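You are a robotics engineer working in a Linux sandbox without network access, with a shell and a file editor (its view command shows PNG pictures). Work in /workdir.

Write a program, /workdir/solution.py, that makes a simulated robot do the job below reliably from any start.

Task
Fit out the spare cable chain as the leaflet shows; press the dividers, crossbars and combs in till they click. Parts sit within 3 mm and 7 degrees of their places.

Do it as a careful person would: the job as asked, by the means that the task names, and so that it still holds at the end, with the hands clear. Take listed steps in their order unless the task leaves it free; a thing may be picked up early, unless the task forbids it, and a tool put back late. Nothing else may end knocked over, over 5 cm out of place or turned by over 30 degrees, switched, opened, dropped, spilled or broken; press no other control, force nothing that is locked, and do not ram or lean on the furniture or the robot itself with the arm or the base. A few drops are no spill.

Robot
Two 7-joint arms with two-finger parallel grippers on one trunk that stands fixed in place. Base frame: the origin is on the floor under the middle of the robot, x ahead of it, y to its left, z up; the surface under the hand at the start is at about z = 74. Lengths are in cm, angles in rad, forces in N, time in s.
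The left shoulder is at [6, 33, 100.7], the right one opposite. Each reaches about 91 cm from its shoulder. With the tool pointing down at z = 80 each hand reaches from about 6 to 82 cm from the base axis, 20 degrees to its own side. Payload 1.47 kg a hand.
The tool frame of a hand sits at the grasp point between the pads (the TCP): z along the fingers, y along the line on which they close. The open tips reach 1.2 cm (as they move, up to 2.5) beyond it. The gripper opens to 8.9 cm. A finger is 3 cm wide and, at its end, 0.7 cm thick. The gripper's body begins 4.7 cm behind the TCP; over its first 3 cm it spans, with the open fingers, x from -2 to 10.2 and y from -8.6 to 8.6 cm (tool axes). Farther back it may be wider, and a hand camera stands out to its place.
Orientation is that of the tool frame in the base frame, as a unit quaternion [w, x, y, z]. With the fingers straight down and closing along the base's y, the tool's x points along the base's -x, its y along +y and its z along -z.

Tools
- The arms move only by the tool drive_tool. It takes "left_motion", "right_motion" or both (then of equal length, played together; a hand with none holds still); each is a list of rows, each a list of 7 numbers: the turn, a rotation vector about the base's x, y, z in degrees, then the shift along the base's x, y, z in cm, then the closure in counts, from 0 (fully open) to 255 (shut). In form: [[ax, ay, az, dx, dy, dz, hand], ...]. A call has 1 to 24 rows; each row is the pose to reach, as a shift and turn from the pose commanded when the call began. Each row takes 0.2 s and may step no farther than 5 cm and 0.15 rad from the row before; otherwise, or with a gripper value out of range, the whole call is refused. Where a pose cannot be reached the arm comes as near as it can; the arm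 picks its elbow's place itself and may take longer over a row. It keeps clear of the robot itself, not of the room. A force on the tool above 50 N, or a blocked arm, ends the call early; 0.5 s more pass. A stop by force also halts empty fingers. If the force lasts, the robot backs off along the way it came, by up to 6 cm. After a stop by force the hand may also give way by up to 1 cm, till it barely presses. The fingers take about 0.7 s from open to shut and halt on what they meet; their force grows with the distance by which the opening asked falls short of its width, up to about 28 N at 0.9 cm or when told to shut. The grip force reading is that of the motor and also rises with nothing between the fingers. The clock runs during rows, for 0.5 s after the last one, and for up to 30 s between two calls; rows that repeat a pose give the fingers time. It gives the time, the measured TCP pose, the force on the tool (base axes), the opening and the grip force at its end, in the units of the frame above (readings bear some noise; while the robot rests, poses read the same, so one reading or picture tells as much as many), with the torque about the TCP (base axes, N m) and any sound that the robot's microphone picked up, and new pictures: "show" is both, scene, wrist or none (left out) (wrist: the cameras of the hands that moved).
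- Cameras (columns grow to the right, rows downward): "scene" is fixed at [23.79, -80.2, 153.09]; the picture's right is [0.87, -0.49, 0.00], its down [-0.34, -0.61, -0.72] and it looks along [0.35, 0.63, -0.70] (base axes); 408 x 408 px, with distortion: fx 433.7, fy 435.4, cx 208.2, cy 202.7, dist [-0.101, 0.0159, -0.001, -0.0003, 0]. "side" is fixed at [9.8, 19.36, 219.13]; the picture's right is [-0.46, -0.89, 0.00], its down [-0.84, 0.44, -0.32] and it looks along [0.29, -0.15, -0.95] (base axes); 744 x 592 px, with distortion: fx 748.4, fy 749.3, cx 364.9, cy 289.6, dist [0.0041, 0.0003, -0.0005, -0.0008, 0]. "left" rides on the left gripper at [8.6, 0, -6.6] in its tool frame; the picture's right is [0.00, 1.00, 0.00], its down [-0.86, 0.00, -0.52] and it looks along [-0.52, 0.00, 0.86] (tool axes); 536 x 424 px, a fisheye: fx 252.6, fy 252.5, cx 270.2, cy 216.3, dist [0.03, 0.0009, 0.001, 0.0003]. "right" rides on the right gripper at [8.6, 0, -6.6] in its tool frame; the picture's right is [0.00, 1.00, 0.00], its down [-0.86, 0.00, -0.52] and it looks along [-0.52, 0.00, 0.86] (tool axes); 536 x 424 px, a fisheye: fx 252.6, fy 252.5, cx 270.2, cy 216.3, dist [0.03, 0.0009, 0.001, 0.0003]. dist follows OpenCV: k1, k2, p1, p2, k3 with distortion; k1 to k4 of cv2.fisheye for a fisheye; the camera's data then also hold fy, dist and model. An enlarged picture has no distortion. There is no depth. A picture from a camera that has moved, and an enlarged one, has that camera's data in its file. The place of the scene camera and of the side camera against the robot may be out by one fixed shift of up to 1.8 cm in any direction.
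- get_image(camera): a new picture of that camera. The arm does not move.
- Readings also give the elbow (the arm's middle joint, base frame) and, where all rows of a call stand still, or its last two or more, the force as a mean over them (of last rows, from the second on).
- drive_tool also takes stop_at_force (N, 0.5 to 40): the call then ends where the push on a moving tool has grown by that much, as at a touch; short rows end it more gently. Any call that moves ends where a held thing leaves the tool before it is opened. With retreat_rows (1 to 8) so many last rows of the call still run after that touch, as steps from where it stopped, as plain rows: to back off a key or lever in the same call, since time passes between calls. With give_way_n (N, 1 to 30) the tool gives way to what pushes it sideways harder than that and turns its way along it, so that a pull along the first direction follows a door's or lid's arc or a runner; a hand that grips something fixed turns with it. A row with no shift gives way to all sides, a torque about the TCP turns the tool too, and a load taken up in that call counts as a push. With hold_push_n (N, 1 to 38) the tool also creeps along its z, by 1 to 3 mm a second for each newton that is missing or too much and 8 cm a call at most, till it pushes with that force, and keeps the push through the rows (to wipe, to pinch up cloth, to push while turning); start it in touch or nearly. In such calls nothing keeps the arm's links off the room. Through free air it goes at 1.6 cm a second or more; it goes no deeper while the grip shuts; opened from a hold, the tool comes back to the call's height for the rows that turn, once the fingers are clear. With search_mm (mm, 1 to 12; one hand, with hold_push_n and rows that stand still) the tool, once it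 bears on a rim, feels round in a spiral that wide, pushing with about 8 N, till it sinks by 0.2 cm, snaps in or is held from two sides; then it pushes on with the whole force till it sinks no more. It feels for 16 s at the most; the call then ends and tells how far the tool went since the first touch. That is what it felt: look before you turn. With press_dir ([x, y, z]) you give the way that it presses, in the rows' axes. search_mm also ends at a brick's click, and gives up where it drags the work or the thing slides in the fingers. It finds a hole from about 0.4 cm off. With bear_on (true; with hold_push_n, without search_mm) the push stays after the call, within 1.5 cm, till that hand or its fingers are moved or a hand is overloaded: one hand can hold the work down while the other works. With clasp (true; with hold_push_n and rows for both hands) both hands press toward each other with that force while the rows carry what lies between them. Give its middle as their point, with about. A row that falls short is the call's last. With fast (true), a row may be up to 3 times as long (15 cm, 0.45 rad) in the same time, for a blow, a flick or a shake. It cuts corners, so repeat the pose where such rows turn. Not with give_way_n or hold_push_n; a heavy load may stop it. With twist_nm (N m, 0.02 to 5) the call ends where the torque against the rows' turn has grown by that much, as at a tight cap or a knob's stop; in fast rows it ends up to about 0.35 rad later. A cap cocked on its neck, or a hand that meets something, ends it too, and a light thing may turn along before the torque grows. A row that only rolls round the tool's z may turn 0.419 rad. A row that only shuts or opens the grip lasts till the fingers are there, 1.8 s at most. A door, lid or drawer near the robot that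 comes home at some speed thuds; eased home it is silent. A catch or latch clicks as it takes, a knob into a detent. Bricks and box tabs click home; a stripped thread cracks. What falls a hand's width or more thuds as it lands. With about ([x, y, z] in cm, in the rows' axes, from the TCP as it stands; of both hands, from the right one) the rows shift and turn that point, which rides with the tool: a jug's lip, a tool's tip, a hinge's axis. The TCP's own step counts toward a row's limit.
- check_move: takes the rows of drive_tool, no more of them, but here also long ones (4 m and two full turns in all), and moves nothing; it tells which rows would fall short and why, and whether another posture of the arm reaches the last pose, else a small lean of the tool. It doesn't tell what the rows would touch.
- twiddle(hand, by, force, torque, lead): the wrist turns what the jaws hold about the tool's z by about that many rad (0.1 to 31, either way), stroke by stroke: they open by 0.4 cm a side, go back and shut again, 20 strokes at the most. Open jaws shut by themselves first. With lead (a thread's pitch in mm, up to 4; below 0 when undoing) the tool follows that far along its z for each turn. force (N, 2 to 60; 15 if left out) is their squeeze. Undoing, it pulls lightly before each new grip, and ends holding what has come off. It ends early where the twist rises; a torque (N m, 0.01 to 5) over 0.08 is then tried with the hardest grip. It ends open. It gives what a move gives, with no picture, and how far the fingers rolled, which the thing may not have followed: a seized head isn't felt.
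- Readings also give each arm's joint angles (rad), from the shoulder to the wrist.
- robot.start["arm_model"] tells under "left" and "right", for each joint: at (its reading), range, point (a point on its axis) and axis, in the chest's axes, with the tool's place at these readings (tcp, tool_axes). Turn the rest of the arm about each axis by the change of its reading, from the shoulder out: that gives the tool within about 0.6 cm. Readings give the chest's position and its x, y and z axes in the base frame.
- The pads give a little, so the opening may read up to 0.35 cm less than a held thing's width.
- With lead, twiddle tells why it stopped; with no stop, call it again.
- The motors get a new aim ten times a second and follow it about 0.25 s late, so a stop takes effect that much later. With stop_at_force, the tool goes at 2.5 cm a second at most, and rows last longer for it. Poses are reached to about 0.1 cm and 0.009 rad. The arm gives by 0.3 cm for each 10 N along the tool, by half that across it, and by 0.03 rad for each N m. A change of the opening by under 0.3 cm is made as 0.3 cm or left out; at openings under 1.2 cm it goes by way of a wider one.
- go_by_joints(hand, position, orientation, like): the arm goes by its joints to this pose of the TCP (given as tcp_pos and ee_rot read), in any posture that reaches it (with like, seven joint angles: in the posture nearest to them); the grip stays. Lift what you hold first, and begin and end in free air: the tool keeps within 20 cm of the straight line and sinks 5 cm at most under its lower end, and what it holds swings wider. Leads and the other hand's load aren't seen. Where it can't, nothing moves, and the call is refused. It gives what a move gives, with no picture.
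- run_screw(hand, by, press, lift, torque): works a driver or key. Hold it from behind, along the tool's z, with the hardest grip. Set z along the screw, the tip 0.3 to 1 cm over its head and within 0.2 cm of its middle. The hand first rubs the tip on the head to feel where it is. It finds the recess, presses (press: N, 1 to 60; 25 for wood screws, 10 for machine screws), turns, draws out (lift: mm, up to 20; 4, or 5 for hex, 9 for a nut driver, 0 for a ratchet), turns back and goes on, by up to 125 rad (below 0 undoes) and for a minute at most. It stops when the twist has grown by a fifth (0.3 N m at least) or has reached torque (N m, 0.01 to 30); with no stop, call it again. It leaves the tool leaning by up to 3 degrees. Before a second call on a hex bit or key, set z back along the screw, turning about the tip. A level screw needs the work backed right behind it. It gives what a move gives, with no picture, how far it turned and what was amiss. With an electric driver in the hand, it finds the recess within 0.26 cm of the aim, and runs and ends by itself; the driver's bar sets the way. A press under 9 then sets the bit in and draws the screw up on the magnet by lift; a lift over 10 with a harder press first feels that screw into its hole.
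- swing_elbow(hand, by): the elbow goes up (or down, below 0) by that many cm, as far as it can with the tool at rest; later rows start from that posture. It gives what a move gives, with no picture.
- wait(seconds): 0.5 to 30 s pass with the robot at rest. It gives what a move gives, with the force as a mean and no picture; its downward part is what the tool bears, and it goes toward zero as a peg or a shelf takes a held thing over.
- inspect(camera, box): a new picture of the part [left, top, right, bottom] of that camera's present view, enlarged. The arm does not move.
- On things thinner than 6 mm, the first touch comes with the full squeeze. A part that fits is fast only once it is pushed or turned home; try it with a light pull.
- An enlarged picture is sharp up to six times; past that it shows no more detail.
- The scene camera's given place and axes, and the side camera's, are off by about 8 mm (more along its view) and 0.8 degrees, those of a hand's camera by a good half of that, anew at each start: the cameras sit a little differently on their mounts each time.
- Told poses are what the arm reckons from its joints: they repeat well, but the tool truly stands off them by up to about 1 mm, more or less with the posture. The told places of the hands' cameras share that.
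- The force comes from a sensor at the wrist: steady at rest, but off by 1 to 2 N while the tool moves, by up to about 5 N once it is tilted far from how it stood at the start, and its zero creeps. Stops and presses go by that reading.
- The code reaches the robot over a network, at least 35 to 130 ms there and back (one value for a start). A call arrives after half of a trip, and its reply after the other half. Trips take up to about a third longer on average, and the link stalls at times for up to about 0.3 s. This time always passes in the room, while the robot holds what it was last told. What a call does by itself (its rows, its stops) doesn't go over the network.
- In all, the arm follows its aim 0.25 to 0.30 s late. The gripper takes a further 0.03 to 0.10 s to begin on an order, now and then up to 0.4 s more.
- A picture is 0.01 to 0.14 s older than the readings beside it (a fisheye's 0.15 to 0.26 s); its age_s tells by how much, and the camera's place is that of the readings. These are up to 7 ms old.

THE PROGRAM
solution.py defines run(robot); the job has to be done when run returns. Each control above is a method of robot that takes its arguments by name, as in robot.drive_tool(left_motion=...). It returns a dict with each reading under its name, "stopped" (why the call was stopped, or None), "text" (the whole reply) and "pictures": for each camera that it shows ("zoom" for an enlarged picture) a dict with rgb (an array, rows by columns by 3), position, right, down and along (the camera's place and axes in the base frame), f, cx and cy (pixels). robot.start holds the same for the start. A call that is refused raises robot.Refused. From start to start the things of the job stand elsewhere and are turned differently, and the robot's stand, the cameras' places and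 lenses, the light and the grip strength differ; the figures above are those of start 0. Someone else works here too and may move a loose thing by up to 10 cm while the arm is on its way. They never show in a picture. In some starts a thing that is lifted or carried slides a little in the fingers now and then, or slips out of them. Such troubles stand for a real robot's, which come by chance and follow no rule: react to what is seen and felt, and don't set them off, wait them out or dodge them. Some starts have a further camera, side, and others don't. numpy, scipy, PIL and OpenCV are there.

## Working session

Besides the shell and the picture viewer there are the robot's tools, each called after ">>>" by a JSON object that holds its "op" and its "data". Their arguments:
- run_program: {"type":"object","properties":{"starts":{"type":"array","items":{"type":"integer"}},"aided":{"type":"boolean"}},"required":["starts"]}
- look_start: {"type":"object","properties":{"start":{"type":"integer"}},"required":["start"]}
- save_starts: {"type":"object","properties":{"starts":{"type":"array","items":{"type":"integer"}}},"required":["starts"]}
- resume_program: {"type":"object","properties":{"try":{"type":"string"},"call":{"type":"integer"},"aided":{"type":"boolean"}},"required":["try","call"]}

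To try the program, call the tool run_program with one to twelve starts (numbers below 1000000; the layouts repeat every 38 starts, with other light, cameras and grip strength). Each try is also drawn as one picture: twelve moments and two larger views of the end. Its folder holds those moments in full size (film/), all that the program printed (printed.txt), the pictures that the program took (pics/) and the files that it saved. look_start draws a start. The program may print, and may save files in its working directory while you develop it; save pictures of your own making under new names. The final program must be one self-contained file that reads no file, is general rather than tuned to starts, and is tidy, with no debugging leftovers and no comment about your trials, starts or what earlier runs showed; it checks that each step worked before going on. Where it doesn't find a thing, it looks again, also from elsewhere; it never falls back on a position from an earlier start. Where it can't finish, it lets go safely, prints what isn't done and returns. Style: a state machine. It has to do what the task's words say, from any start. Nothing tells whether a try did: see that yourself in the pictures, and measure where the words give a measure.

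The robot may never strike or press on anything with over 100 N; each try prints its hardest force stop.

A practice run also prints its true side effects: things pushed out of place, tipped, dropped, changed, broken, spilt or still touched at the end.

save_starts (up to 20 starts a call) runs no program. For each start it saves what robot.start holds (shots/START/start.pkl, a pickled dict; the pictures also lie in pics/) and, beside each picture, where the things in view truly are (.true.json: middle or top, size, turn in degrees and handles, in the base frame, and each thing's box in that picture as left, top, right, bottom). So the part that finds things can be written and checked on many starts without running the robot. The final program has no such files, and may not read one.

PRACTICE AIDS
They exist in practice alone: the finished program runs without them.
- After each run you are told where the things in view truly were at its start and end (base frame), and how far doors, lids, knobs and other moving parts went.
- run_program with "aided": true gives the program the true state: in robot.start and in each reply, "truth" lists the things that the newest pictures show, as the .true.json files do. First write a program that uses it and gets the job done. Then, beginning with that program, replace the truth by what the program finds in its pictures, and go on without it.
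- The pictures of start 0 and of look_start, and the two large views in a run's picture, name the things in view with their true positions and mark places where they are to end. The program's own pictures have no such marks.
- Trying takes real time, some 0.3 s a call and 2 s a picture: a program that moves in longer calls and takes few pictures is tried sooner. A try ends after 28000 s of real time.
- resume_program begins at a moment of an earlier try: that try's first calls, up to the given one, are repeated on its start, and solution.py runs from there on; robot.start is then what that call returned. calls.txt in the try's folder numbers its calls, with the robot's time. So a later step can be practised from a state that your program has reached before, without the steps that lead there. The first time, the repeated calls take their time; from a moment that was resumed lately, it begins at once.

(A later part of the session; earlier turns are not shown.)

```bash
cd /workdir && cat src/h_job.py
```

```text
# ---------------------------------------------------------------------------
# The job, as a state machine: each state is a method that returns the next one.
# ---------------------------------------------------------------------------
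ORDER = (DIVIDERS, SHELVES, CROSSBARS, COMBS)
ENTRY = {DIVIDERS: 0.65, SHELVES: 1.8, CROSSBARS: 0.7, COMBS: 0.65}     # height over its seat at which a part enters
# Places (x, y to the arm's own side) and forward leans of the camera for a survey, and shifts for further ones.
SPOTS = np.array([(60, 42, 12), (76, 42, 22), (76, 14, 22), (60, 14, 12), (43, 14, 9), (43, 42, 9)], float)
SPOT_SHIFTS = np.array([(0, 0, 0), (-6, -13, 0), (-3, 9, 8)], float)
PRESSES = (8, 14, 19, 24, 28, 32, 36)   # N
TRIALS = ((0.13, 0), (-0.13, 0), (0, 0.2), (0, -0.2), (0.26, 0), (-0.26, 0))    # shifts for a shelf that does not enter
PATIENCE = 20       # setbacks in a row before the job is given up


class Job:
    def __init__(self, robot):
        self.link = Link(robot)
        self.arms = [Arm(self.link, hand) for hand in HANDS]
        self.world = World()
        self.state = self.calibrate
        self.thing = self.arm = self.plan = self.seat = None
        self.surveys = self.fresh_surveys = self.setbacks = self.clicks = self.pops = 0

    def run(self):
        while self.state:
            try:
                self.state = self.state()
            except Setback as setback:
                print(f"{self.state.__name__}: {setback}")
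                self.setbacks += 1
                if self.thing:
                    self.thing.setbacks += 1
                self.state = self.recover if self.setbacks < PATIENCE + 6 else None
            self.heed_pops()
        for kind in ORDER:
            if self.open_seats(kind):
                print(f"Not done: {len(self.open_seats(kind))} x {kind.name}")

    # -- what is to be done ---------------------------------------------------
    def open_seats(self, kind):
        taken = [thing.seat for thing in self.world.of(kind) if thing.seat is not None]
        return [seat for seat in SEATS[kind] if all(gap(seat, other)[0] > 1 for other in taken)]

    def due(self):
        """The kind of part whose turn it is."""
        return next((kind for kind in ORDER if self.open_seats(kind)), None)

    def heed_pops(self):
        """A pop tells that one of the clicked parts near the hand has come loose."""
        if self.link.pops > self.pops:
            self.pops = self.link.pops
            for thing in self.world.things:
                if thing.seat is not None and thing.kind is not SHELVES:
                    thing.shaken |= bool(np.linalg.norm((thing.T - self.arm.T)[:2, 3]) < thing.shape.radius + 3)

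    def planner(self, thing=None):
        thing = thing or self.thing
        ready = thing.kind is self.due() and not set(self.world.strays()) - {thing}
        return Planner(self.world, self.arms, thing, self.open_seats(thing.kind) if ready else [])

    # -- getting about --------------------------------------------------------
    def other(self, arm):
        return self.arms[self.arms.index(arm) - 1]

    def rise(self, arm):
        if arm.aim[2, 3] < SAFE - 1.5:
            arm.glide(above(arm, arm.aim))

    def swing(self, arm, goal, q):
        """Go to the goal by the joints; by way of another posture if something is in the way."""
        joints, relief = arm.joints, self.world.relief(arm.load)

        def clear(first, last):
            poses = joints.forward(np.linspace(first, last, 24))[0][2:-2]
            load = apply(poses @ arm.hold, arm.load.shape.skin(1.0)) if arm.load else poses[:, :3, 3]
            return (relief.clearance(load, 1.2).min() > 1.5
                    and fits_in(relief, raised(poses, -1.5), arm.opening, 1.0).all())

        vias = RANDOM.normal(arm.q + RANDOM.uniform(0.1, 0.9, (600, 1)) * (q - arm.q), RANDOM.uniform(0.1, 0.5, (600, 1)))
        vias = np.clip(vias, joints.low + 0.2, joints.high - 0.2)
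        stops = joints.forward(vias)[0]
        costs = sum(gap(T, stops)[0] + 10 * np.linalg.norm(vias - angles, axis=1) for T, angles in ((arm.T, arm.q), (goal, q)))
        usable = (stops[:, 2, 3] > SAFE + 3) & (stops[:, 0, 3] > 32) & (joints.stretch(stops) < joints.SPAN - 1)
        ways = [[]] + [[(stops[k], vias[k])] for k in np.argsort(costs) if usable[k]]
        refusals = 0
        for way in ways:
            way = way + [(goal, q)]
            postures = [arm.q] + [angles for _, angles in way]
            if refusals < 5 and all(map(clear, postures, postures[1:])):
                try:
                    for T, angles in way:
                        arm.swing(T, angles)
                    return
                except Refusal:
                    refusals += 1
        raise Setback(f"the {arm.hand} arm finds no free way")

    def travel(self, arm, goal, q=None, alone=True):
        """Take the arm to a pose at a safe height, with the other one out of its way."""
        if alone:
            self.park(self.other(arm))
        self.rise(arm)
        if q is None:
            (q,), (strain,) = arm.joints.postures(goal[None, None])
            if not np.isfinite(strain):
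                raise Setback(f"the {arm.hand} arm cannot reach its goal")
        self.swing(arm, goal, q)

    def park(self, arm):
        if gap(arm.aim, arm.home)[0] > 1:
            self.travel(arm, arm.home, alone=False)

    def visit(self, arm, spot):
        x, y, lean = spot
        turned = HALF_TURN @ turn(Y, lean) @ DOWN
        self.travel(arm, shift(np.array([x, y * arm.side, TABLE + 39]) - apply(turned, MOUNT[:3, 3])) @ turned)

    # -- states: looking ------------------------------------------------------
    def calibrate(self):
        for arm in self.arms[::-1]:
            for spot in SPOTS[[5, 0, 4, 1]]:
                if arm.mount is MOUNT:
                    self.visit(arm, spot)
                    arm.calibrate()
        return self.survey

    def survey(self):
        views = []
        for arm in self.arms:
            own = []
            for spot in SPOTS + SPOT_SHIFTS[self.surveys % len(SPOT_SHIFTS)]:
                self.visit(arm, spot)
                own += [arm.picture(box_) for box_ in ((85, 15, 315, 245), (225, 15, 455, 245))]
            arm.white = table_colour([view.rgb for view in own])
            views += [View(view.rgb, view.f, view.centre, view.T, view.blockers, arm.white) for view in own]
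        self.surveys += 1
        self.fresh_surveys += 1
        self.world.update(views)
        return self.choose

    def choose(self):
        """Settle on the next part: one that has come loose or lies in the chain, else the handiest that is due."""
        world, kind = self.world, self.due()
        self.thing = next((thing for thing in world.things if thing.shaken), None)
        if self.setbacks >= PATIENCE:
            return self.finish
        if self.thing:
            return self.revisit
        if kind is None:
            return self.finish
        wanted = world.strays() or [thing for thing in world.of(kind) if thing.seat is None]
        if self.fresh_surveys < (0 if not world.missing() else 2 if wanted else 4):
            return self.survey
        if not wanted:
            return self.finish
        self.thing = min(wanted, key=lambda thing: 2 * thing.setbacks + 6 * bool(world.burdens(thing))
                         + world.crowding(thing) - thing.place[2])
        return self.locate

    def look_at(self, radii):
        """Close views of the part from two sides; one pair for each radius."""
        thing, planner = self.thing, self.planner()
        points = apply(thing.T, thing.shape.skin(thing.shape.radius / 3))
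        lookouts = [(arm, found) for arm in self.arms for found in [planner.lookout(arm, thing.place, points)] if found]
        if not lookouts:
            raise Setback(f"no view of the {thing.kind.name}")
        arm, (poses, q, _) = min(lookouts, key=lambda entry: entry[1][2] - 0.01 * entry[0].side * thing.place[1])
        self.arm = arm
        self.travel(arm, poses[0], q)
        for radius in radii:
            views = []
            for T in poses:
                arm.glide(T)
                views.append(arm.zoom(thing.place, thing.shape.radius + radius))
            yield views
            poses = poses[::-1]

    def locate(self):
        if self.setbacks >= PATIENCE:
            return self.finish
        expected = self.thing.place
        for views in self.look_at((5, 13)):
            if self.world.relocate(self.thing, views):
                if np.linalg.norm(self.thing.place - expected) < 2.5:
                    return self.decide
                self.setbacks += 0.25
                return self.locate
        self.world.things.remove(self.thing)
        self.world.update(views)
        self.fresh_surveys = 1
        raise Setback(f"the {self.thing.kind.name} is not where it was")

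    def decide(self):
        """Plan how to get hold of the part, or first shift it or what lies on it."""
        thing, planner = self.thing, self.planner()
        for burden in self.world.burdens(thing):
            if burden.setbacks <= thing.setbacks:
                self.thing = burden
                self.setbacks += 0.25
                return self.locate
        self.plan = planner.pick()
        if self.plan is None or self.plan.cost > 13:
            nudge = planner.nudge()
            if nudge and (self.plan is None or nudge[0] + 11 < self.plan.cost + thing.setbacks):
                self.plan = nudge[1:]
                return self.nudge
        if self.plan is None:
            raise Setback(f"no way to get at the {thing.kind.name}")
        return self.pick

    def approach(self, arm, tool, q, opening):
        """Stop short of a tool pose at the part, and look whether it is still as it was. Gives the
        pose, corrected by what the arm's own camera sees."""
        thing, self.arm = self.thing, arm
        self.travel(arm, above(arm, back(tool, HOVER)), q)
        arm.jaws(opening)
        arm.glide(back(tool, HOVER))
        view = arm.zoom(thing.place, thing.shape.radius + 2.5)
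        fit = self.world.verify(thing, thing.T, view, [0.17, 0.17, 0.04])
        if fit is None:
            return tool
        if fit.score < 0.45 or apart(thing.shape, fit.T, thing.T) > 0.7:
            raise Setback(f"the {thing.kind.name} does not lie as it did")
        return fit.T @ inverse(thing.T) @ tool

    # -- states: getting hold of a part ---------------------------------------
    def pick(self):
        thing, plan = self.thing, self.plan
        arm = plan.arm
        thing.misses.append(thing.T @ plan.grasp)
        tool = self.approach(arm, thing.T @ plan.grasp, plan.q, plan.opening)
        arm.glide(back(tool, 3.0))
        if arm.move(tool, 0.3, stop_at_force=5) and gap(arm.T, tool)[0] > 0.25:
            raise Setback(f"the fingers met something on their way to the {thing.kind.name}")
        if plan.pinch.rate(plan.grasp[None])[0][0] < 0.45:
            arm.touch_down(back(tool, -0.3), plan.pinch.dip(plan.opening) - 0.05)
        arm.grip(thing, plan.pinch, inverse(arm.T) @ tool @ inverse(plan.grasp))
        if arm.move(raised(arm.aim, 4), 0.5, stop_at_force=12):
            raise Setback(f"the {thing.kind.name} is caught or has slipped")
        self.rise(arm)
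        thing.misses, thing.jams = [], []
        return self.measure

    def nudge(self):
        """Shove the part to an open place with the shut finger tips."""
        arm, first, last, q, end = self.plan
        self.thing.misses.append(first)
        tool = self.approach(arm, first, q, 0)
        arm.glide(back(tool, 3.0))
        if arm.move(back(tool, 0.2), 0.3, stop_at_force=4):
            raise Setback(f"the fingers met something beside the {self.thing.kind.name}")
        if not arm.touch_down(back(tool, -0.2), 0.1):
            arm.glide(tool)
        start, way = arm.T, (last - first)[:3, 3]
        if arm.move(shift(way) @ arm.aim, 0.4, stop_at_force=6):
            self.thing.jams.append(way)
        self.thing.T = blend(self.thing.T, end, (arm.T - start)[:3, 3] @ way / (way @ way))
        arm.glide(shift(-0.3 * unit(way)) @ arm.T)
        arm.glide(back(arm.aim, 4))
        self.setbacks += 0.5
        return self.locate

    def measure(self):
        """See how the part sits in the hand, and choose what to do with it."""
        arm, planner = self.arm, self.planner()
        arm.measure()
        grasp = inverse(arm.hold)
        bite, _, cost = arm.pinch.rate(grasp[None])
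        cost = setting_cost(self.thing.kind, arm.pinch, grasp[None], bite, cost, 1.5)
        costs, seats = planner.settings(arm, arm.pinch, grasp[None], cost, -0.15)
        if np.isfinite(costs[0]):
            self.seat = seats[0]
            return self.carry
        self.plan = planner.passing(arm, arm.pinch, grasp) if planner.seats else None
        return self.hand_over if self.plan else self.lay

    def hand_over(self):
        _, pinch, taking, (part, q_giver, q_taker) = self.plan
        thing, giver, taker = self.thing, self.arm, self.other(self.arm)
        giving = part @ inverse(giver.hold)
        self.travel(giver, giving, q_giver)
        giver.measure()
        part = giver.T @ giver.hold
        taker.jaws(pinch.width + 1.0)
        self.travel(taker, shift(0, 8 * taker.side, 0) @ back(part @ taking, 7), q_taker, alone=False)
        taker.glide(back(part @ taking, 5))
        view = taker.zoom(part[:3, 3], thing.shape.radius + 1.5).reduced(1, gripper(giver.T, giver.opening))
        fit = fit_edges(thing.shape, best_shift(thing.shape, part, [view], [0.12] * 3, 0.06), [view],
                        (0.15, 0.12, 0.08, 0.06, 0.05), belief(part, [0.02] * 3 + [0.08] * 3))
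        if fit.score > 0.45:
            part = fit.T
        taker.glide(back(part @ taking, 3))
        if taker.move(part @ taking, 0.3, stop_at_force=5):
            taker.glide(back(taker.aim, 6))
            raise Setback("the hands met")
        try:
            taker.grip(thing, pinch, inverse(taking))
        except Setback:
            taker.glide(back(taker.aim, 6))
            raise
        self.arm = taker
        giver.release(1.0)
        giver.glide(back(giver.aim, 6))
        giver.glide(shift(0, 8 * giver.side, 0) @ giver.aim)
        self.park(giver)
        return self.measure

    def lay(self):
        """Lay the part down at an open place that both arms reach."""
        arm, thing = self.arm, self.thing
        found = self.planner().laying(arm, inverse(arm.hold))
        if not found:
            raise Setback(f"no place to lay the {thing.kind.name} down")
        part, q = found
        tool = part @ inverse(arm.hold)
        self.travel(arm, above(arm, tool), q)
        arm.glide(raised(tool, 1.2))
        arm.move(raised(tool, -0.1), 0.15, stop_at_force=4)
        thing.T = self.world.relief(thing).settled(thing.shape, (arm.T @ arm.hold)[None])[0]
        arm.release(1.0)
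        arm.glide(back(arm.aim, 4))
        self.setbacks += 0.5
        return self.locate if self.planner().seats else self.choose

    # -- states: putting it in ------------------------------------------------
    def seated(self):
        """The tool's pose with the held part at its seat."""
        return self.world.chain @ self.seat @ inverse(self.arm.hold)

    def carry(self):
        arm = self.arm
        tool = self.seated()
        over = above(arm, tool)
        self.travel(arm, over, arm.joints.postures(np.array([[over, tool]]))[0][0])
        return self.align

    def align(self):
        """Over the seat, see the chain and the part with the same camera."""
        arm, world = self.arm, self.world
        for height in (7.0, 2.5):
            arm.glide(raised(self.seated(), ENTRY[self.thing.kind] + height))
            place = (world.chain @ self.seat)[:3, 3]
            world.refit_chain([arm.zoom(place, 9)], place, self.thing)
            if height > 5:
                arm.measure()
        return self.insert

    def proud(self):
        """How high the held part is over its seat."""
        return (self.arm.T @ self.arm.hold - self.world.chain @ self.seat)[2, 3]

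    def clicked(self):
        return self.link.clicks > self.clicks

    def insert(self):
        """Lower the part into its place. If it comes down on the rim, feel for the place; a shelf, which
        could lever the dividers out, is lifted and tried a little to one side instead."""
        arm, shelf = self.arm, self.thing.kind is SHELVES
        self.clicks = self.link.clicks
        for x, y in ((0, 0), *TRIALS[:shelf * len(TRIALS)]):
            goal = shift(x, y, 0) @ self.seated()
            arm.glide(raised(goal, ENTRY[self.thing.kind] + 0.4))
            arm.move(raised(goal, -0.2), 0.12, stop_at_force=5)
            entered = self.proud() < 0.4
            if not entered and not shelf:
                touch = self.proud()
                held = arm.move(arm.aim, hold_push_n=8, search_mm=5, press_dir=[0, 0, -1])
                entered = self.proud() < (0.6 if held or self.proud() < touch - 0.3 else 0.4)
            if entered or self.clicked():
                return self.let_go if shelf else self.press
            arm.glide(raised(arm.aim, ENTRY[self.thing.kind] + 0.4 - self.proud()))
        raise Setback(f"the {self.thing.kind.name} does not go in")

    def force_home(self):
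        """Press straight down, harder and harder, till there is a click or the tool slips."""
        arm, start = self.arm, self.arm.T
        for force in PRESSES:
            if self.clicked() or gap(start, arm.T)[0] > 0.6:
                break
            arm.bear(force)
        arm.bear(0)
        arm.aim = arm.T

    def press(self):
        self.force_home()
        return self.let_go

    def let_go(self):
        arm = self.arm
        self.thing.T = self.world.chain @ self.seat
        arm.release(0.6)
        arm.glide(back(arm.aim, 2.5), 1.0)
        return self.check

    def in_place(self, views):
        thing = self.thing
        fits = filter(None, (self.world.verify(thing, thing.T, view, [0.1, 0.1, 0.08]) for view in views))
        return any(fit.score > 0.45 and apart(thing.shape, fit.T, thing.T) < 0.45 for fit in fits)

    def check(self):
        """See that the part sits in its place, and that it has clicked."""
        arm, thing = self.arm, self.thing
        arm.glide(raised(arm.aim, 5))
        if not self.in_place([arm.zoom(thing.place, thing.shape.radius + 1.5)]):
            views = next(self.look_at((4,)))
            self.world.refit_chain(views, thing.place, thing)
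            thing.T = self.world.chain @ self.seat
            if not self.in_place(views):
                raise Setback(f"the {thing.kind.name} is not in its place")
        if thing.kind is not SHELVES and not self.clicked():
            return self.push
        thing.seat, self.setbacks = self.seat, 0
        return self.choose

    def revisit(self):
        """Go back to a fitted part that may have come loose, unless another one covers it."""
        thing = self.thing
        if not self.planner().pushing():
            thing.shaken = False
            return self.choose
        self.seat, thing.seat = thing.seat, None
        self.clicks = self.link.clicks
        if not self.in_place(next(self.look_at((4,)))):
            thing.shaken = False
            raise Setback(f"the {thing.kind.name} has left its place")
        return self.push

    def push(self):
        """Press a part that stands in its place home with the shut finger tips."""
        thing, shaken = self.thing, self.thing.shaken
        thing.shaken = False
        found = self.planner().pushing()
        if not found:
            raise Setback(f"no way to press the {thing.kind.name}")
        self.arm, tool, q = found
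        tool = self.approach(self.arm, tool, q, 0)
        self.arm.glide(raised(tool, 3))
        self.arm.glide(raised(tool, 0.8))
        if self.arm.move(raised(tool, -0.3), 0.12, stop_at_force=5):
            self.force_home()
        self.arm.glide(raised(self.arm.aim, 2.5))
        if shaken:
            self.clicks = -1    # one that was fast all along takes the push without a sound
        if not self.clicked():
            raise Setback(f"the {thing.kind.name} does not click")
        return self.check

    # -- states: after a setback, and at the end ------------------------------
    def recover(self):
        """Draw back, and go on from whatever is the case."""
        for arm in self.arms:
            arm.aim = arm.T
            if arm.load and arm.opening < 0.15:
                self.world.things.remove(arm.load)
                arm.load = self.thing = None
                self.fresh_surveys = 1
            if arm.aim[2, 3] < SAFE - 1.5:
                arm.glide(raised(arm.aim, 2) if arm.load else back(arm.aim, 3), 1.0)
                self.rise(arm)
        self.arm = next((arm for arm in self.arms if arm.load), self.arm)
        if self.arm and self.arm.load:
            if self.setbacks >= PATIENCE + 2 or self.thing.setbacks % 5 == 0:
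                return self.put_down
            return self.measure if self.thing.setbacks % 5 < 3 and self.setbacks < PATIENCE else self.lay
        if self.setbacks % 5 >= 4:
            return self.survey
        return self.locate if self.thing in self.world.things and self.thing.setbacks % 2 else self.choose

    def put_down(self):
        """Lower whatever the hand holds straight down till it rests, and let go."""
        arm = self.arm
        arm.move(raised(arm.aim, TABLE - arm.aim[2, 3]), 0.4, stop_at_force=4)
        self.thing.T = arm.T @ arm.hold
        arm.release(1.0)
        arm.glide(raised(arm.aim, 4))
        return self.locate

    def finish(self):
        for arm in self.arms:
            self.park(arm)
        return None


def run(robot):
    Job(robot).run()
```

```bash
cd /workdir && cat src/e_world.py
```

```text
# ---------------------------------------------------------------------------
# What stands and lies on the table
# ---------------------------------------------------------------------------
TABLE = 74.0
AREA = np.array([[24.0, -66.0], [102.0, 68.0]])     # corners of the table's top
PLANAR = [0.002, 0.002, 0.2, 1.5, 1.5, 0.05]        # play of a thing that stands on it
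PATCH_CELL = 0.25


class Kind:
    """A sort of thing. rests: the ways in which it lies on a flat top."""

    def __init__(self, name, shape, colour, count, rests=()):
        self.name, self.shape, self.colour, self.count, self.rests = name, shape, colour, count, rests


DIVIDERS = Kind("divider", DIVIDER, "grey", 4, [turn(X, 97), turn(Y, 90)])
SHELVES = Kind("shelf", SHELF, "yellow", 2, [np.eye(4)])
CROSSBARS = Kind("crossbar", CROSSBAR, "blue", 5, [np.eye(4), turn(Y, 180), turn(Y, 90)])
COMBS = Kind("comb", COMB, "orange", 2, [turn(Y, 90)])
PARTS = (SHELVES, COMBS, CROSSBARS, DIVIDERS)
FIXTURES = (Kind("leaflet", LEAFLET, None, 1), Kind("divider holder", DIVIDER_HOLDER, "wood", 1),
            Kind("comb holder", COMB_HOLDER, "wood", 1))


class Thing:
    def __init__(self, kind, T):
        self.kind, self.shape, self.T = kind, kind.shape, T
        self.seat = None        # once it is fitted
        self.shaken = False     # whether it may have come loose since
        self.setbacks = 0
        self.misses = []        # the tool poses with which it could not be picked up
        self.jams = []          # the ways in which it could not be shoved

    @property
    def place(self):
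        return self.T[:3, 3]


class Relief:
    """A height map of some bodies on the table."""
    CELL = 0.15

    def __init__(self, bodies, floor=TABLE):
        self.heights = np.full(np.ceil((AREA[1] - AREA[0]) / self.CELL).astype(int)[::-1], floor, np.float32)
        self.grown = {0: self.heights}
        for shape, T in bodies:
            for corners, faces in zip(shape.solids, shape.faces):
                tops = faces @ inverse(T)
                tops = tops[tops[:, 2] > 0.1]
                tops = -tops / tops[:, 2:3]
                corners = apply(T, corners)
                slopes = np.c_[tops[:, :2] * self.CELL, tops[:, :2] @ AREA[0] + tops[:, 3]]
                paint(self.heights, (corners[:, :2] - AREA[0]) / self.CELL,
                      np.vstack([slopes, [0, 0, corners[:, 2].max()]]))

    def clearance(self, points, margin=0.0):
        """How high the points lie over whatever is within margin of them sideways (below 0: pared by that much)."""
        cells = round(margin / self.CELL)
        if cells not in self.grown:
            disc = cv2.getStructuringElement(cv2.MORPH_ELLIPSE, (2 * abs(cells) + 1,) * 2)
            self.grown[cells] = (cv2.dilate if cells > 0 else cv2.erode)(self.heights, disc)
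        rows, columns = self.heights.shape
        u, v = (np.clip((points[..., k] - (AREA[0, k] - self.CELL / 2)) / self.CELL, 0, n - 1).astype(np.int32)
                for k, n in ((0, columns), (1, rows)))
        return points[..., 2] - self.grown[cells].take(v * columns + u)

    def settled(self, shape, poses):
        """The poses, raised or lowered till the shape rests on the relief."""
        poses = poses.copy()
        poses[:, 2, 3] -= self.clearance(apply(poses, shape.skin(shape.radius / 3))).min(1)
        return poses

    def rested(self, shape, T):
        """The pose, tipped and lowered till the shape bears on three points round its centre of mass."""
        points, middle = apply(T, shape.skin(shape.radius / 14)), apply(T, shape.middle)
        sunk = -self.clearance(points, -0.15)
        planes = ConvexHull(np.c_[(points - middle)[:, :2], sunk][sunk < 0.6], qhull_options="QJ").equations
        planes = planes[planes[:, 2] > 0.1]
        x, y, _, lift = -(planes / planes[:, 2:3])[np.argmax(planes[:, 3] / planes[:, 2])]
        return shift(middle + lift * Z) @ twist([y, -x, 0, 0, 0, 0]) @ shift(-middle) @ T


def patches(views, colour, height, least):
    """The patches of a colour in the plane at that height, as arrays of points, the largest first."""
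    xs, ys = (np.arange(a, b, PATCH_CELL) for a, b in AREA.T)
    grid = np.stack(np.broadcast_arrays(xs[:, None], ys, height), -1)
    tinted, seen = np.zeros((2, *grid.shape[:2]))
    for view in views:
        reach = view.on_plane(box((0, view.size[0]), (0, view.size[1]), 0)[:, :2], height)[:, :2]
        low, high = (np.maximum((bound - AREA[0]) / PATCH_CELL, 0).astype(int) for bound in (reach.min(0), reach.max(0)))
        part = np.s_[low[0]:high[0], low[1]:high[1]]
        if grid[part].size:
            shown = view.shows(grid[part])
            tinted[part] += shown * sample(view.tint(colour), view.project(grid[part]))
            seen[part] += shown
    mask = cv2.morphologyEx((tinted > 0.4 * seen + 0.01).astype(np.uint8), cv2.MORPH_OPEN, np.ones((2, 2), np.uint8))
    count, labels = cv2.connectedComponents(cv2.dilate(mask, np.ones((3, 3), np.uint8)))
    labels *= mask
    sizes = np.bincount(labels.ravel(), minlength=count) * PATCH_CELL ** 2
    return [grid[labels == k] for k in 1 + np.argsort(-sizes[1:]) if sizes[k] >= least]


def rectangle(points, sides):
    """The pose of the rectangle (sides along its x and y) that covers most of the points, and their area."""
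    best = (0, None)
    size = np.round(np.array(sides) / PATCH_CELL).astype(int)
    for T in turn(Z, np.arange(-90, 90, 2.0)):
        flat = (points @ T[:3, :3])[:, :2]
        low = flat.min(0)
        bins = [np.arange(a, b + 2 * PATCH_CELL, PATCH_CELL) for a, b in zip(low, flat.max(0))]
        counts = np.histogram2d(*flat.T, bins)[0].astype(np.float32)
        covered = cv2.boxFilter(counts, -1, tuple(map(int, size[::-1])), normalize=False, borderType=cv2.BORDER_CONSTANT)
        if covered.max() > best[0]:
            middle = np.argwhere(covered >= 0.998 * covered.max()).mean(0)
            best = covered.max(), T @ shift(low + (middle + 0.25) * PATCH_CELL, 0)
    return best[1], best[0] * PATCH_CELL ** 2


class World:
    def __init__(self):
        self.chain = self.anchor = None     # the chain's pose: as the latest close view shows it, and as surveyed
        self.things = []

    def of(self, kind):
        return [thing for thing in self.things if thing.kind is kind]

    def loose(self):
        return [thing for thing in self.things if thing.kind in PARTS and thing.seat is None]

    def missing(self):
        return self.chain is None or any(len(self.of(kind)) < kind.count for kind in PARTS + FIXTURES)

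    def strays(self):
        """The loose parts that lie in or on the chain."""
        return [thing for thing in self.loose() if
                (np.abs(apply(inverse(self.chain) @ thing.T, thing.shape.skin(1.0))[:, :2]) < [5.2, 20.5]).all(1).any()]

    def burdens(self, thing):
        """The loose parts that lie on top of this one."""
        own = Relief([(thing.shape, thing.T)], TABLE - 9)
        return [other for other in self.loose() if other is not thing and other.place[2] > thing.place[2]
                and (own.clearance(apply(other.T, other.shape.skin(0.4))) < 8).mean() > 0.04]

    def crowding(self, thing):
        """How high, on average, the things round a part stand over the table."""
        points = apply(thing.T, thing.shape.skin(1.0))
        return (points[:, 2] - self.relief(thing).clearance(points, 2.4)).mean() - TABLE

    def bodies(self, skip=None, near=None, within=0.0):
        found = [(thing.shape, thing.T) for thing in self.things if thing is not skip]
        if self.chain is not None:
            found += [(CHAIN_FLOOR, self.chain), (CHAIN_WALLS, self.chain)]
        return [(shape, T) for shape, T in found
                if near is None or np.linalg.norm(T[:3, 3] - near) < shape.radius + within]

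    def relief(self, skip=None):
        return Relief(self.bodies(skip))

    def best_views(self, views, shape, T, scale, count, skip=None, slack=1.5):
        """Cuts of the views that show most of the shape at T."""
        points = apply(T, shape.skin(shape.radius / 3))
        blockers = self.bodies(skip, T[:3, 3], shape.radius + 12)
        rated = []
        for view in sorted(views, key=lambda v: -v.holds(v.project(points)).mean())[:count + 3]:
            cut = view.cut(T[:3, 3], shape.radius + slack, scale, blockers)
            if cut:
                share = cut.shows(points, 0.5).mean()
                rated.append((share, share * view.scale(T[:3, 3]) ** 0.5 * unit(view.eye - T[:3, 3])[2], cut))
        return [cut for share, _, cut in sorted(rated, key=lambda r: -r[1]) if share > 0.2][:count]

    def update(self, views):
        """Check what is known against views of (part of) the table, and look for what is missing."""
        if self.chain is None and not self.find_chain(views):
            return
        self.things = [thing for thing in self.things if thing.seat is not None or self.confirm(thing, views)]
        for kind in FIXTURES:
            if not self.of(kind):
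                self.find_fixture(kind, views)
        for least in (0.7, 0.5):
            for kind in PARTS:
                while len(self.of(kind)) < kind.count and self.find_parts(kind, views, least):
                    pass

    def confirm(self, thing, views):
        """Whether the thing may still be where it was."""
        shape = thing.shape
        cuts = self.best_views(views, shape, thing.T, 14, 2, thing)
        points = apply(thing.T, shape.skin(shape.radius / 3))
        if not cuts or cuts[0].shows(points, 0.5).mean() < 0.6:
            return True
        spread = [0.1] * 3 + [0.3] * 3 if thing.kind.rests else PLANAR
        fit = fit_edges(shape, thing.T, cuts, (0.4, 0.25, 0.15, 0.1), belief(thing.T, spread), 0.1)
        if fit.score > 0.5 and apart(shape, fit.T, thing.T) > 0.4:
            thing.T = fit.T
        return fit.score > 0.5

    def verify(self, thing, T, view, spread):
        """The fit of a thing in one close view, within about the spread (base axes) of T; None if
        the view shows too little of it."""
        cut = view.cut(T[:3, 3], thing.shape.radius + 1.5, 40, self.bodies(thing, T[:3, 3], 15))
        if not cut or cut.shows(apply(T, thing.shape.skin(thing.shape.radius / 5)), 0.5).mean() < 0.3:
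            return None
        T = best_shift(thing.shape, T, [cut], spread, 0.06)
        return fit_edges(thing.shape, T, [cut], (0.15, 0.12, 0.08, 0.06, 0.05), belief(T, [0.03] * 3 + list(spread)))

    def relocate(self, thing, views):
        """Refine a loose part's pose, and what stands near it, on close views; if it has been moved, look
        for it on the patches of its colour round about. Tells whether it is there."""
        shape, kind = thing.shape, thing.kind
        if (np.abs(apply(inverse(self.chain), thing.place)[:2]) < [11, 25]).all():
            self.refit_chain(views, thing.place, None)
        ground, best = Ground(self, thing), Fit(thing.T, 0.0, 0)

        def refine(guess):
            nonlocal best
            cuts = self.best_views(views, shape, guess, 30, 2, thing)
            if cuts and all(apart(shape, guess, other.T) > 1 for other in self.of(kind) if other is not thing):
                fit = ground.fit(kind, guess, cuts, [cut.tint(kind.colour) for cut in cuts])
                best = fit if fit.score > best.score else best

        def seek(patch):
            fresh = self.fit_patch(kind, patch, views, ground, thing)
            if fresh:
                refine(fresh.T)

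        refine(thing.T)
        seek(apply(thing.T, shape.skin(0.5)))
        if best.score < 0.65 or apart(shape, best.T, thing.T) > 0.5:
            for patch in self.unexplained(kind, views, thing):
                if np.linalg.norm(patch.mean(0) - thing.place) < 13 and best.score < 0.85:
                    seek(patch)
            seek(apply(best.T, shape.skin(0.5)))
        if best.score > 0.5:
            thing.T = best.T
            thing.score = best.score
        return best.score > 0.5

    def refit_chain(self, views, place, skip):
        """Refine the chain's pose on what close views show of it round a place."""
        blockers = [body for body in self.bodies(skip, place, 20) if body[0] is not CHAIN_FLOOR]
        cuts = list(filter(None, (view.cut(place, 10, 30, blockers) for view in views)))
        start = best_shift(CHAIN_FLOOR, self.anchor, cuts, [0.25, 0.25, 0.08], 0.07)
        fit = fit_edges(CHAIN_FLOOR, start, cuts, (0.12, 0.1, 0.08, 0.06, 0.05),
                        belief(self.anchor, [0.002, 0.002, 0.004, 0.2, 0.2, 0.05]), 0.03 * (len(cuts) > 1))
        good = fit.score > 0.35 and fit.count > 60
        if good:
            self.chain = fit.T
            for thing in self.things:
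                if thing.seat is not None:
                    thing.T = self.chain @ thing.seat
        return good

    def find_chain(self, views):
        for patch in patches([view.reduced(0.4) for view in views], "black", TABLE + 2.5, 150):
            guess, area = rectangle(patch, (11.6, 40.7))
            if area > 0.6 * len(patch) * PATCH_CELL ** 2:
                guess = shift(0, 0, TABLE) @ guess
                cuts = self.best_views(views, CHAIN_FLOOR, guess, 12, 6)
                fits = []
                for start in guess @ pose(pos=[[-1, 0, 0], [0, 0, 0], [1, 0, 0]]):
                    walled = [cut.reduced(1, [(CHAIN_WALLS, start)]) for cut in cuts]
                    fits.append(fit_edges(CHAIN_FLOOR, start, walled, (1.2, 0.8, 0.5, 0.3, 0.15, 0.1),
                                          belief(start, PLANAR), 0.05))
                fit = max(fits, key=lambda f: f.score)
                if fit.score > 0.35:
                    self.chain = self.anchor = pose(fit.T[:3, :3], [*fit.T[:2, 3], TABLE])
                    return True
        return False

    def find_fixture(self, kind, views):
        shape, guesses = kind.shape, []
        if kind.colour:
            sides = np.ptp(shape.corners, axis=0)[:2]
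            small = [view.reduced(0.4, self.bodies()) for view in views]
            for patch in patches(small, kind.colour, TABLE + 1.3, 0.5 * sides.prod()):
                T, area = rectangle(patch, sides)
                if area > 0.55 * sides.prod():
                    guesses += list(shift(0, 0, TABLE) @ T @ shape.alike)
        else:
            spots = [[x, y, TABLE] for x in np.arange(80, 102, 1.5) for y in np.arange(-30, 35, 2.0)]
            grid = (pose(pos=spots)[:, None] @ turn(Z, np.arange(-21, 22, 3.0))).reshape(-1, 4, 4)
            cuts = self.best_views(views, shape, shift(np.mean(spots, 0)), 3, 6, slack=15)
            guesses = search(shape, grid, cuts, PLANAR, None, 60, 3, 4.0) if cuts else []
        fits = [fit_edges(shape, T, self.best_views(views, shape, T, 10, 4), (0.8, 0.5, 0.3, 0.15, 0.1),
                          belief(T, PLANAR), 0.3) for T in guesses]
        fit = max(fits, key=lambda f: f.score, default=None)
        if fit and fit.score > (0.3 if kind.colour else 0.45):
            self.things.append(Thing(kind, fit.T))
            self.things[-1].score = fit.score

    def unexplained(self, kind, views, skip=None):
        """The patches of a part's colour that none of the known parts accounts for."""
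        height = TABLE + (2.2 if kind is SHELVES else 1.2)
        small = [view.reduced(0.5, [body for body in self.bodies() if body[0] is LEAFLET]) for view in views]
        taken = Relief([(thing.shape, thing.T) for thing in self.of(kind) if thing is not skip], TABLE - 1)
        smallest = 0.1 * kind.shape.radius ** 2
        rest = [patch[taken.clearance(patch, 0.9) > height - TABLE + 0.5]
                for patch in patches(small, kind.colour, height, smallest)[:kind.count + 8]]
        return [patch for patch in rest if len(patch) * PATCH_CELL ** 2 > smallest]

    def find_parts(self, kind, views, least):
        """Fit the part to the unexplained patches of its colour, and keep the fits that score at least
        that much. Tells whether there were any."""
        ground, known = Ground(self), len(self.things)
        fits = [self.fit_patch(kind, patch, views, ground) for patch in self.unexplained(kind, views)]
        for fit in sorted(filter(None, fits), key=lambda f: -f.score):
            free = all(apart(kind.shape, fit.T, other.T) > 1.5 for other in self.of(kind))
            if DEBUG: print("   cand", kind.name, fit.T[:3, 3].round(1), "%.2f" % fit.score, fit.terms)
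            if fit.score > least and free and len(self.of(kind)) < kind.count:
                self.things.append(Thing(kind, fit.T))
                self.things[-1].score = fit.score
        return len(self.things) > known

    def fit_patch(self, kind, patch, views, ground, skip=None):
        """The likeliest pose of a part on a patch: lying flat if that fits well, else leaning."""
        shape, middle = kind.shape, patch.mean(0)
        doubt = 0.15 + 0.5 * max(0.0, shape.radius - np.linalg.norm(patch - middle, axis=1).max())
        cuts = self.best_views(views, shape, shift(middle), 14, 3, skip, np.ptp(patch, axis=0).max() / 4 + doubt)
        if not cuts:
            return None
        tints = [cut.tint(kind.colour) for cut in cuts]
        rounds = [(np.repeat(turn(Z, np.arange(0, 360, 6.0)) @ rest, 30, 0), ground.fixed, 60) for rest in kind.rests]
        rounds.append((pose(Rotation.random(8000, RANDOM).as_matrix()), ground.whole, 200))
        best = None
        for turns, relief, keep in rounds:
            spots = middle + (patch[RANDOM.choice(len(patch), len(turns))] - middle) * RANDOM.random((len(turns), 1))
            guesses = relief.settled(shape, pose(pos=RANDOM.normal(spots, doubt)) @ turns)
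            for guess in search(shape, guesses, cuts[:2], [0.3] * 3 + [0.5] * 3, tints[:2], keep, 3, 1.5):
                fit = ground.fit(kind, guess, cuts, tints)
                best = fit if best is None or fit.score > best.score else best
            if best.score > 0.8:
                break
        return best


class Ground:
    """What a loose part may rest on: the fixtures, or these and the other parts."""

    def __init__(self, world, skip=None):
        loose = [thing.shape for thing in world.things if thing.kind in PARTS]
        self.fixed = Relief([body for body in world.bodies() if body[0] not in loose])
        self.whole = world.relief(skip)

    def unrest(self, shape, T):
        """By how much (cm) the shape at T sinks into the fixtures, or lacks support round its centre of mass."""
        points = apply(T, shape.skin(shape.radius / 8))
        ways = turn(Z, np.arange(0, 360, 30.0))[:, :3, 0]
        beyond = (points - apply(T, shape.middle)) @ ways.T > -0.1
        lacking = np.where(beyond, self.whole.clearance(points, 0.15)[:, None], 9).min(0).max()
        return max(lacking - 0.15, -np.percentile(self.fixed.clearance(points), 4) - 0.15, 0)

    def fit(self, kind, guess, cuts, tints):
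        """Refine a loose part's pose, both free and laid flat, and rate how well it fits and rests."""
        shape = kind.shape
        reaches = np.geomspace(0.35, 1.8 / max(cut.scale(guess[:3, 3]) for cut in cuts), 5)
        points = apply(guess, shape.skin(shape.radius / 3))
        level_ground = np.ptp(points[:, 2] - self.whole.clearance(points, 0.3)) < 0.1
        priors = [(belief(guess, [0.15] * 3 + [0.3] * 3), 0.15 if level_ground else 0.03)]
        for rank, rest in enumerate(kind.rests):
            ups = (rest @ shape.alike)[:, 2, :3] @ guess[:3, :3].T
            up = ups[ups[:, 2].argmax()]
            if angle(up, Z) < 35:
                level = turn(np.cross(up, Z), angle(up, Z))[:3, :3]
                flat = self.fixed.settled(shape, pose(level @ guess[:3, :3], guess[:3, 3])[None])[0]
                priors.append((belief(flat, [0.005, 0.005, 0.2, 0.5, 0.5, 0.05]), 0.05 * (rank > 0)))

        def rated(prior, odds):
            fit = fit_edges(shape, prior[0], cuts, reaches, prior, 0.05)
            colour = np.mean([colour_merit(shape, fit.T, cut, tint) for cut, tint in zip(cuts, tints)])
            fit.terms = np.round([fit.score, colour, self.unrest(shape, fit.T), odds], 2)
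            fit.score = 0.7 * fit.score + 0.3 * colour - 0.25 * min(self.unrest(shape, fit.T), 1) - odds
            return fit

        fits = [rated(*prior) for prior in priors]
        if not level_ground and fits[0].score > 0.45 and self.unrest(shape, fits[0].T) < 0.3:
            T = fits[0].T
            for _ in range(2):
                resting = self.fixed.rested(shape, T)
                if apart(shape, resting, T) > 0.7:
                    break
                fits.append(rated(belief(resting, [0.01, 0.01, 0.2, 0.5, 0.5, 0.02]), 0))
                T = fits[-1].T
            fits[0].score -= 0.06 * any(apart(shape, fits[0].T, fit.T) < 0.5 for fit in fits[1:])
        best = max(fits, key=lambda f: f.score)
        heights = np.append(self.fixed.clearance(apply(best.T, shape.skin(shape.radius / 8)), -0.15), 0)
        best.T = shift(0, 0, max(-np.percentile(heights[heights > -0.5], 4) - 0.04, 0)) @ best.T
        return best


DEBUG = False
```

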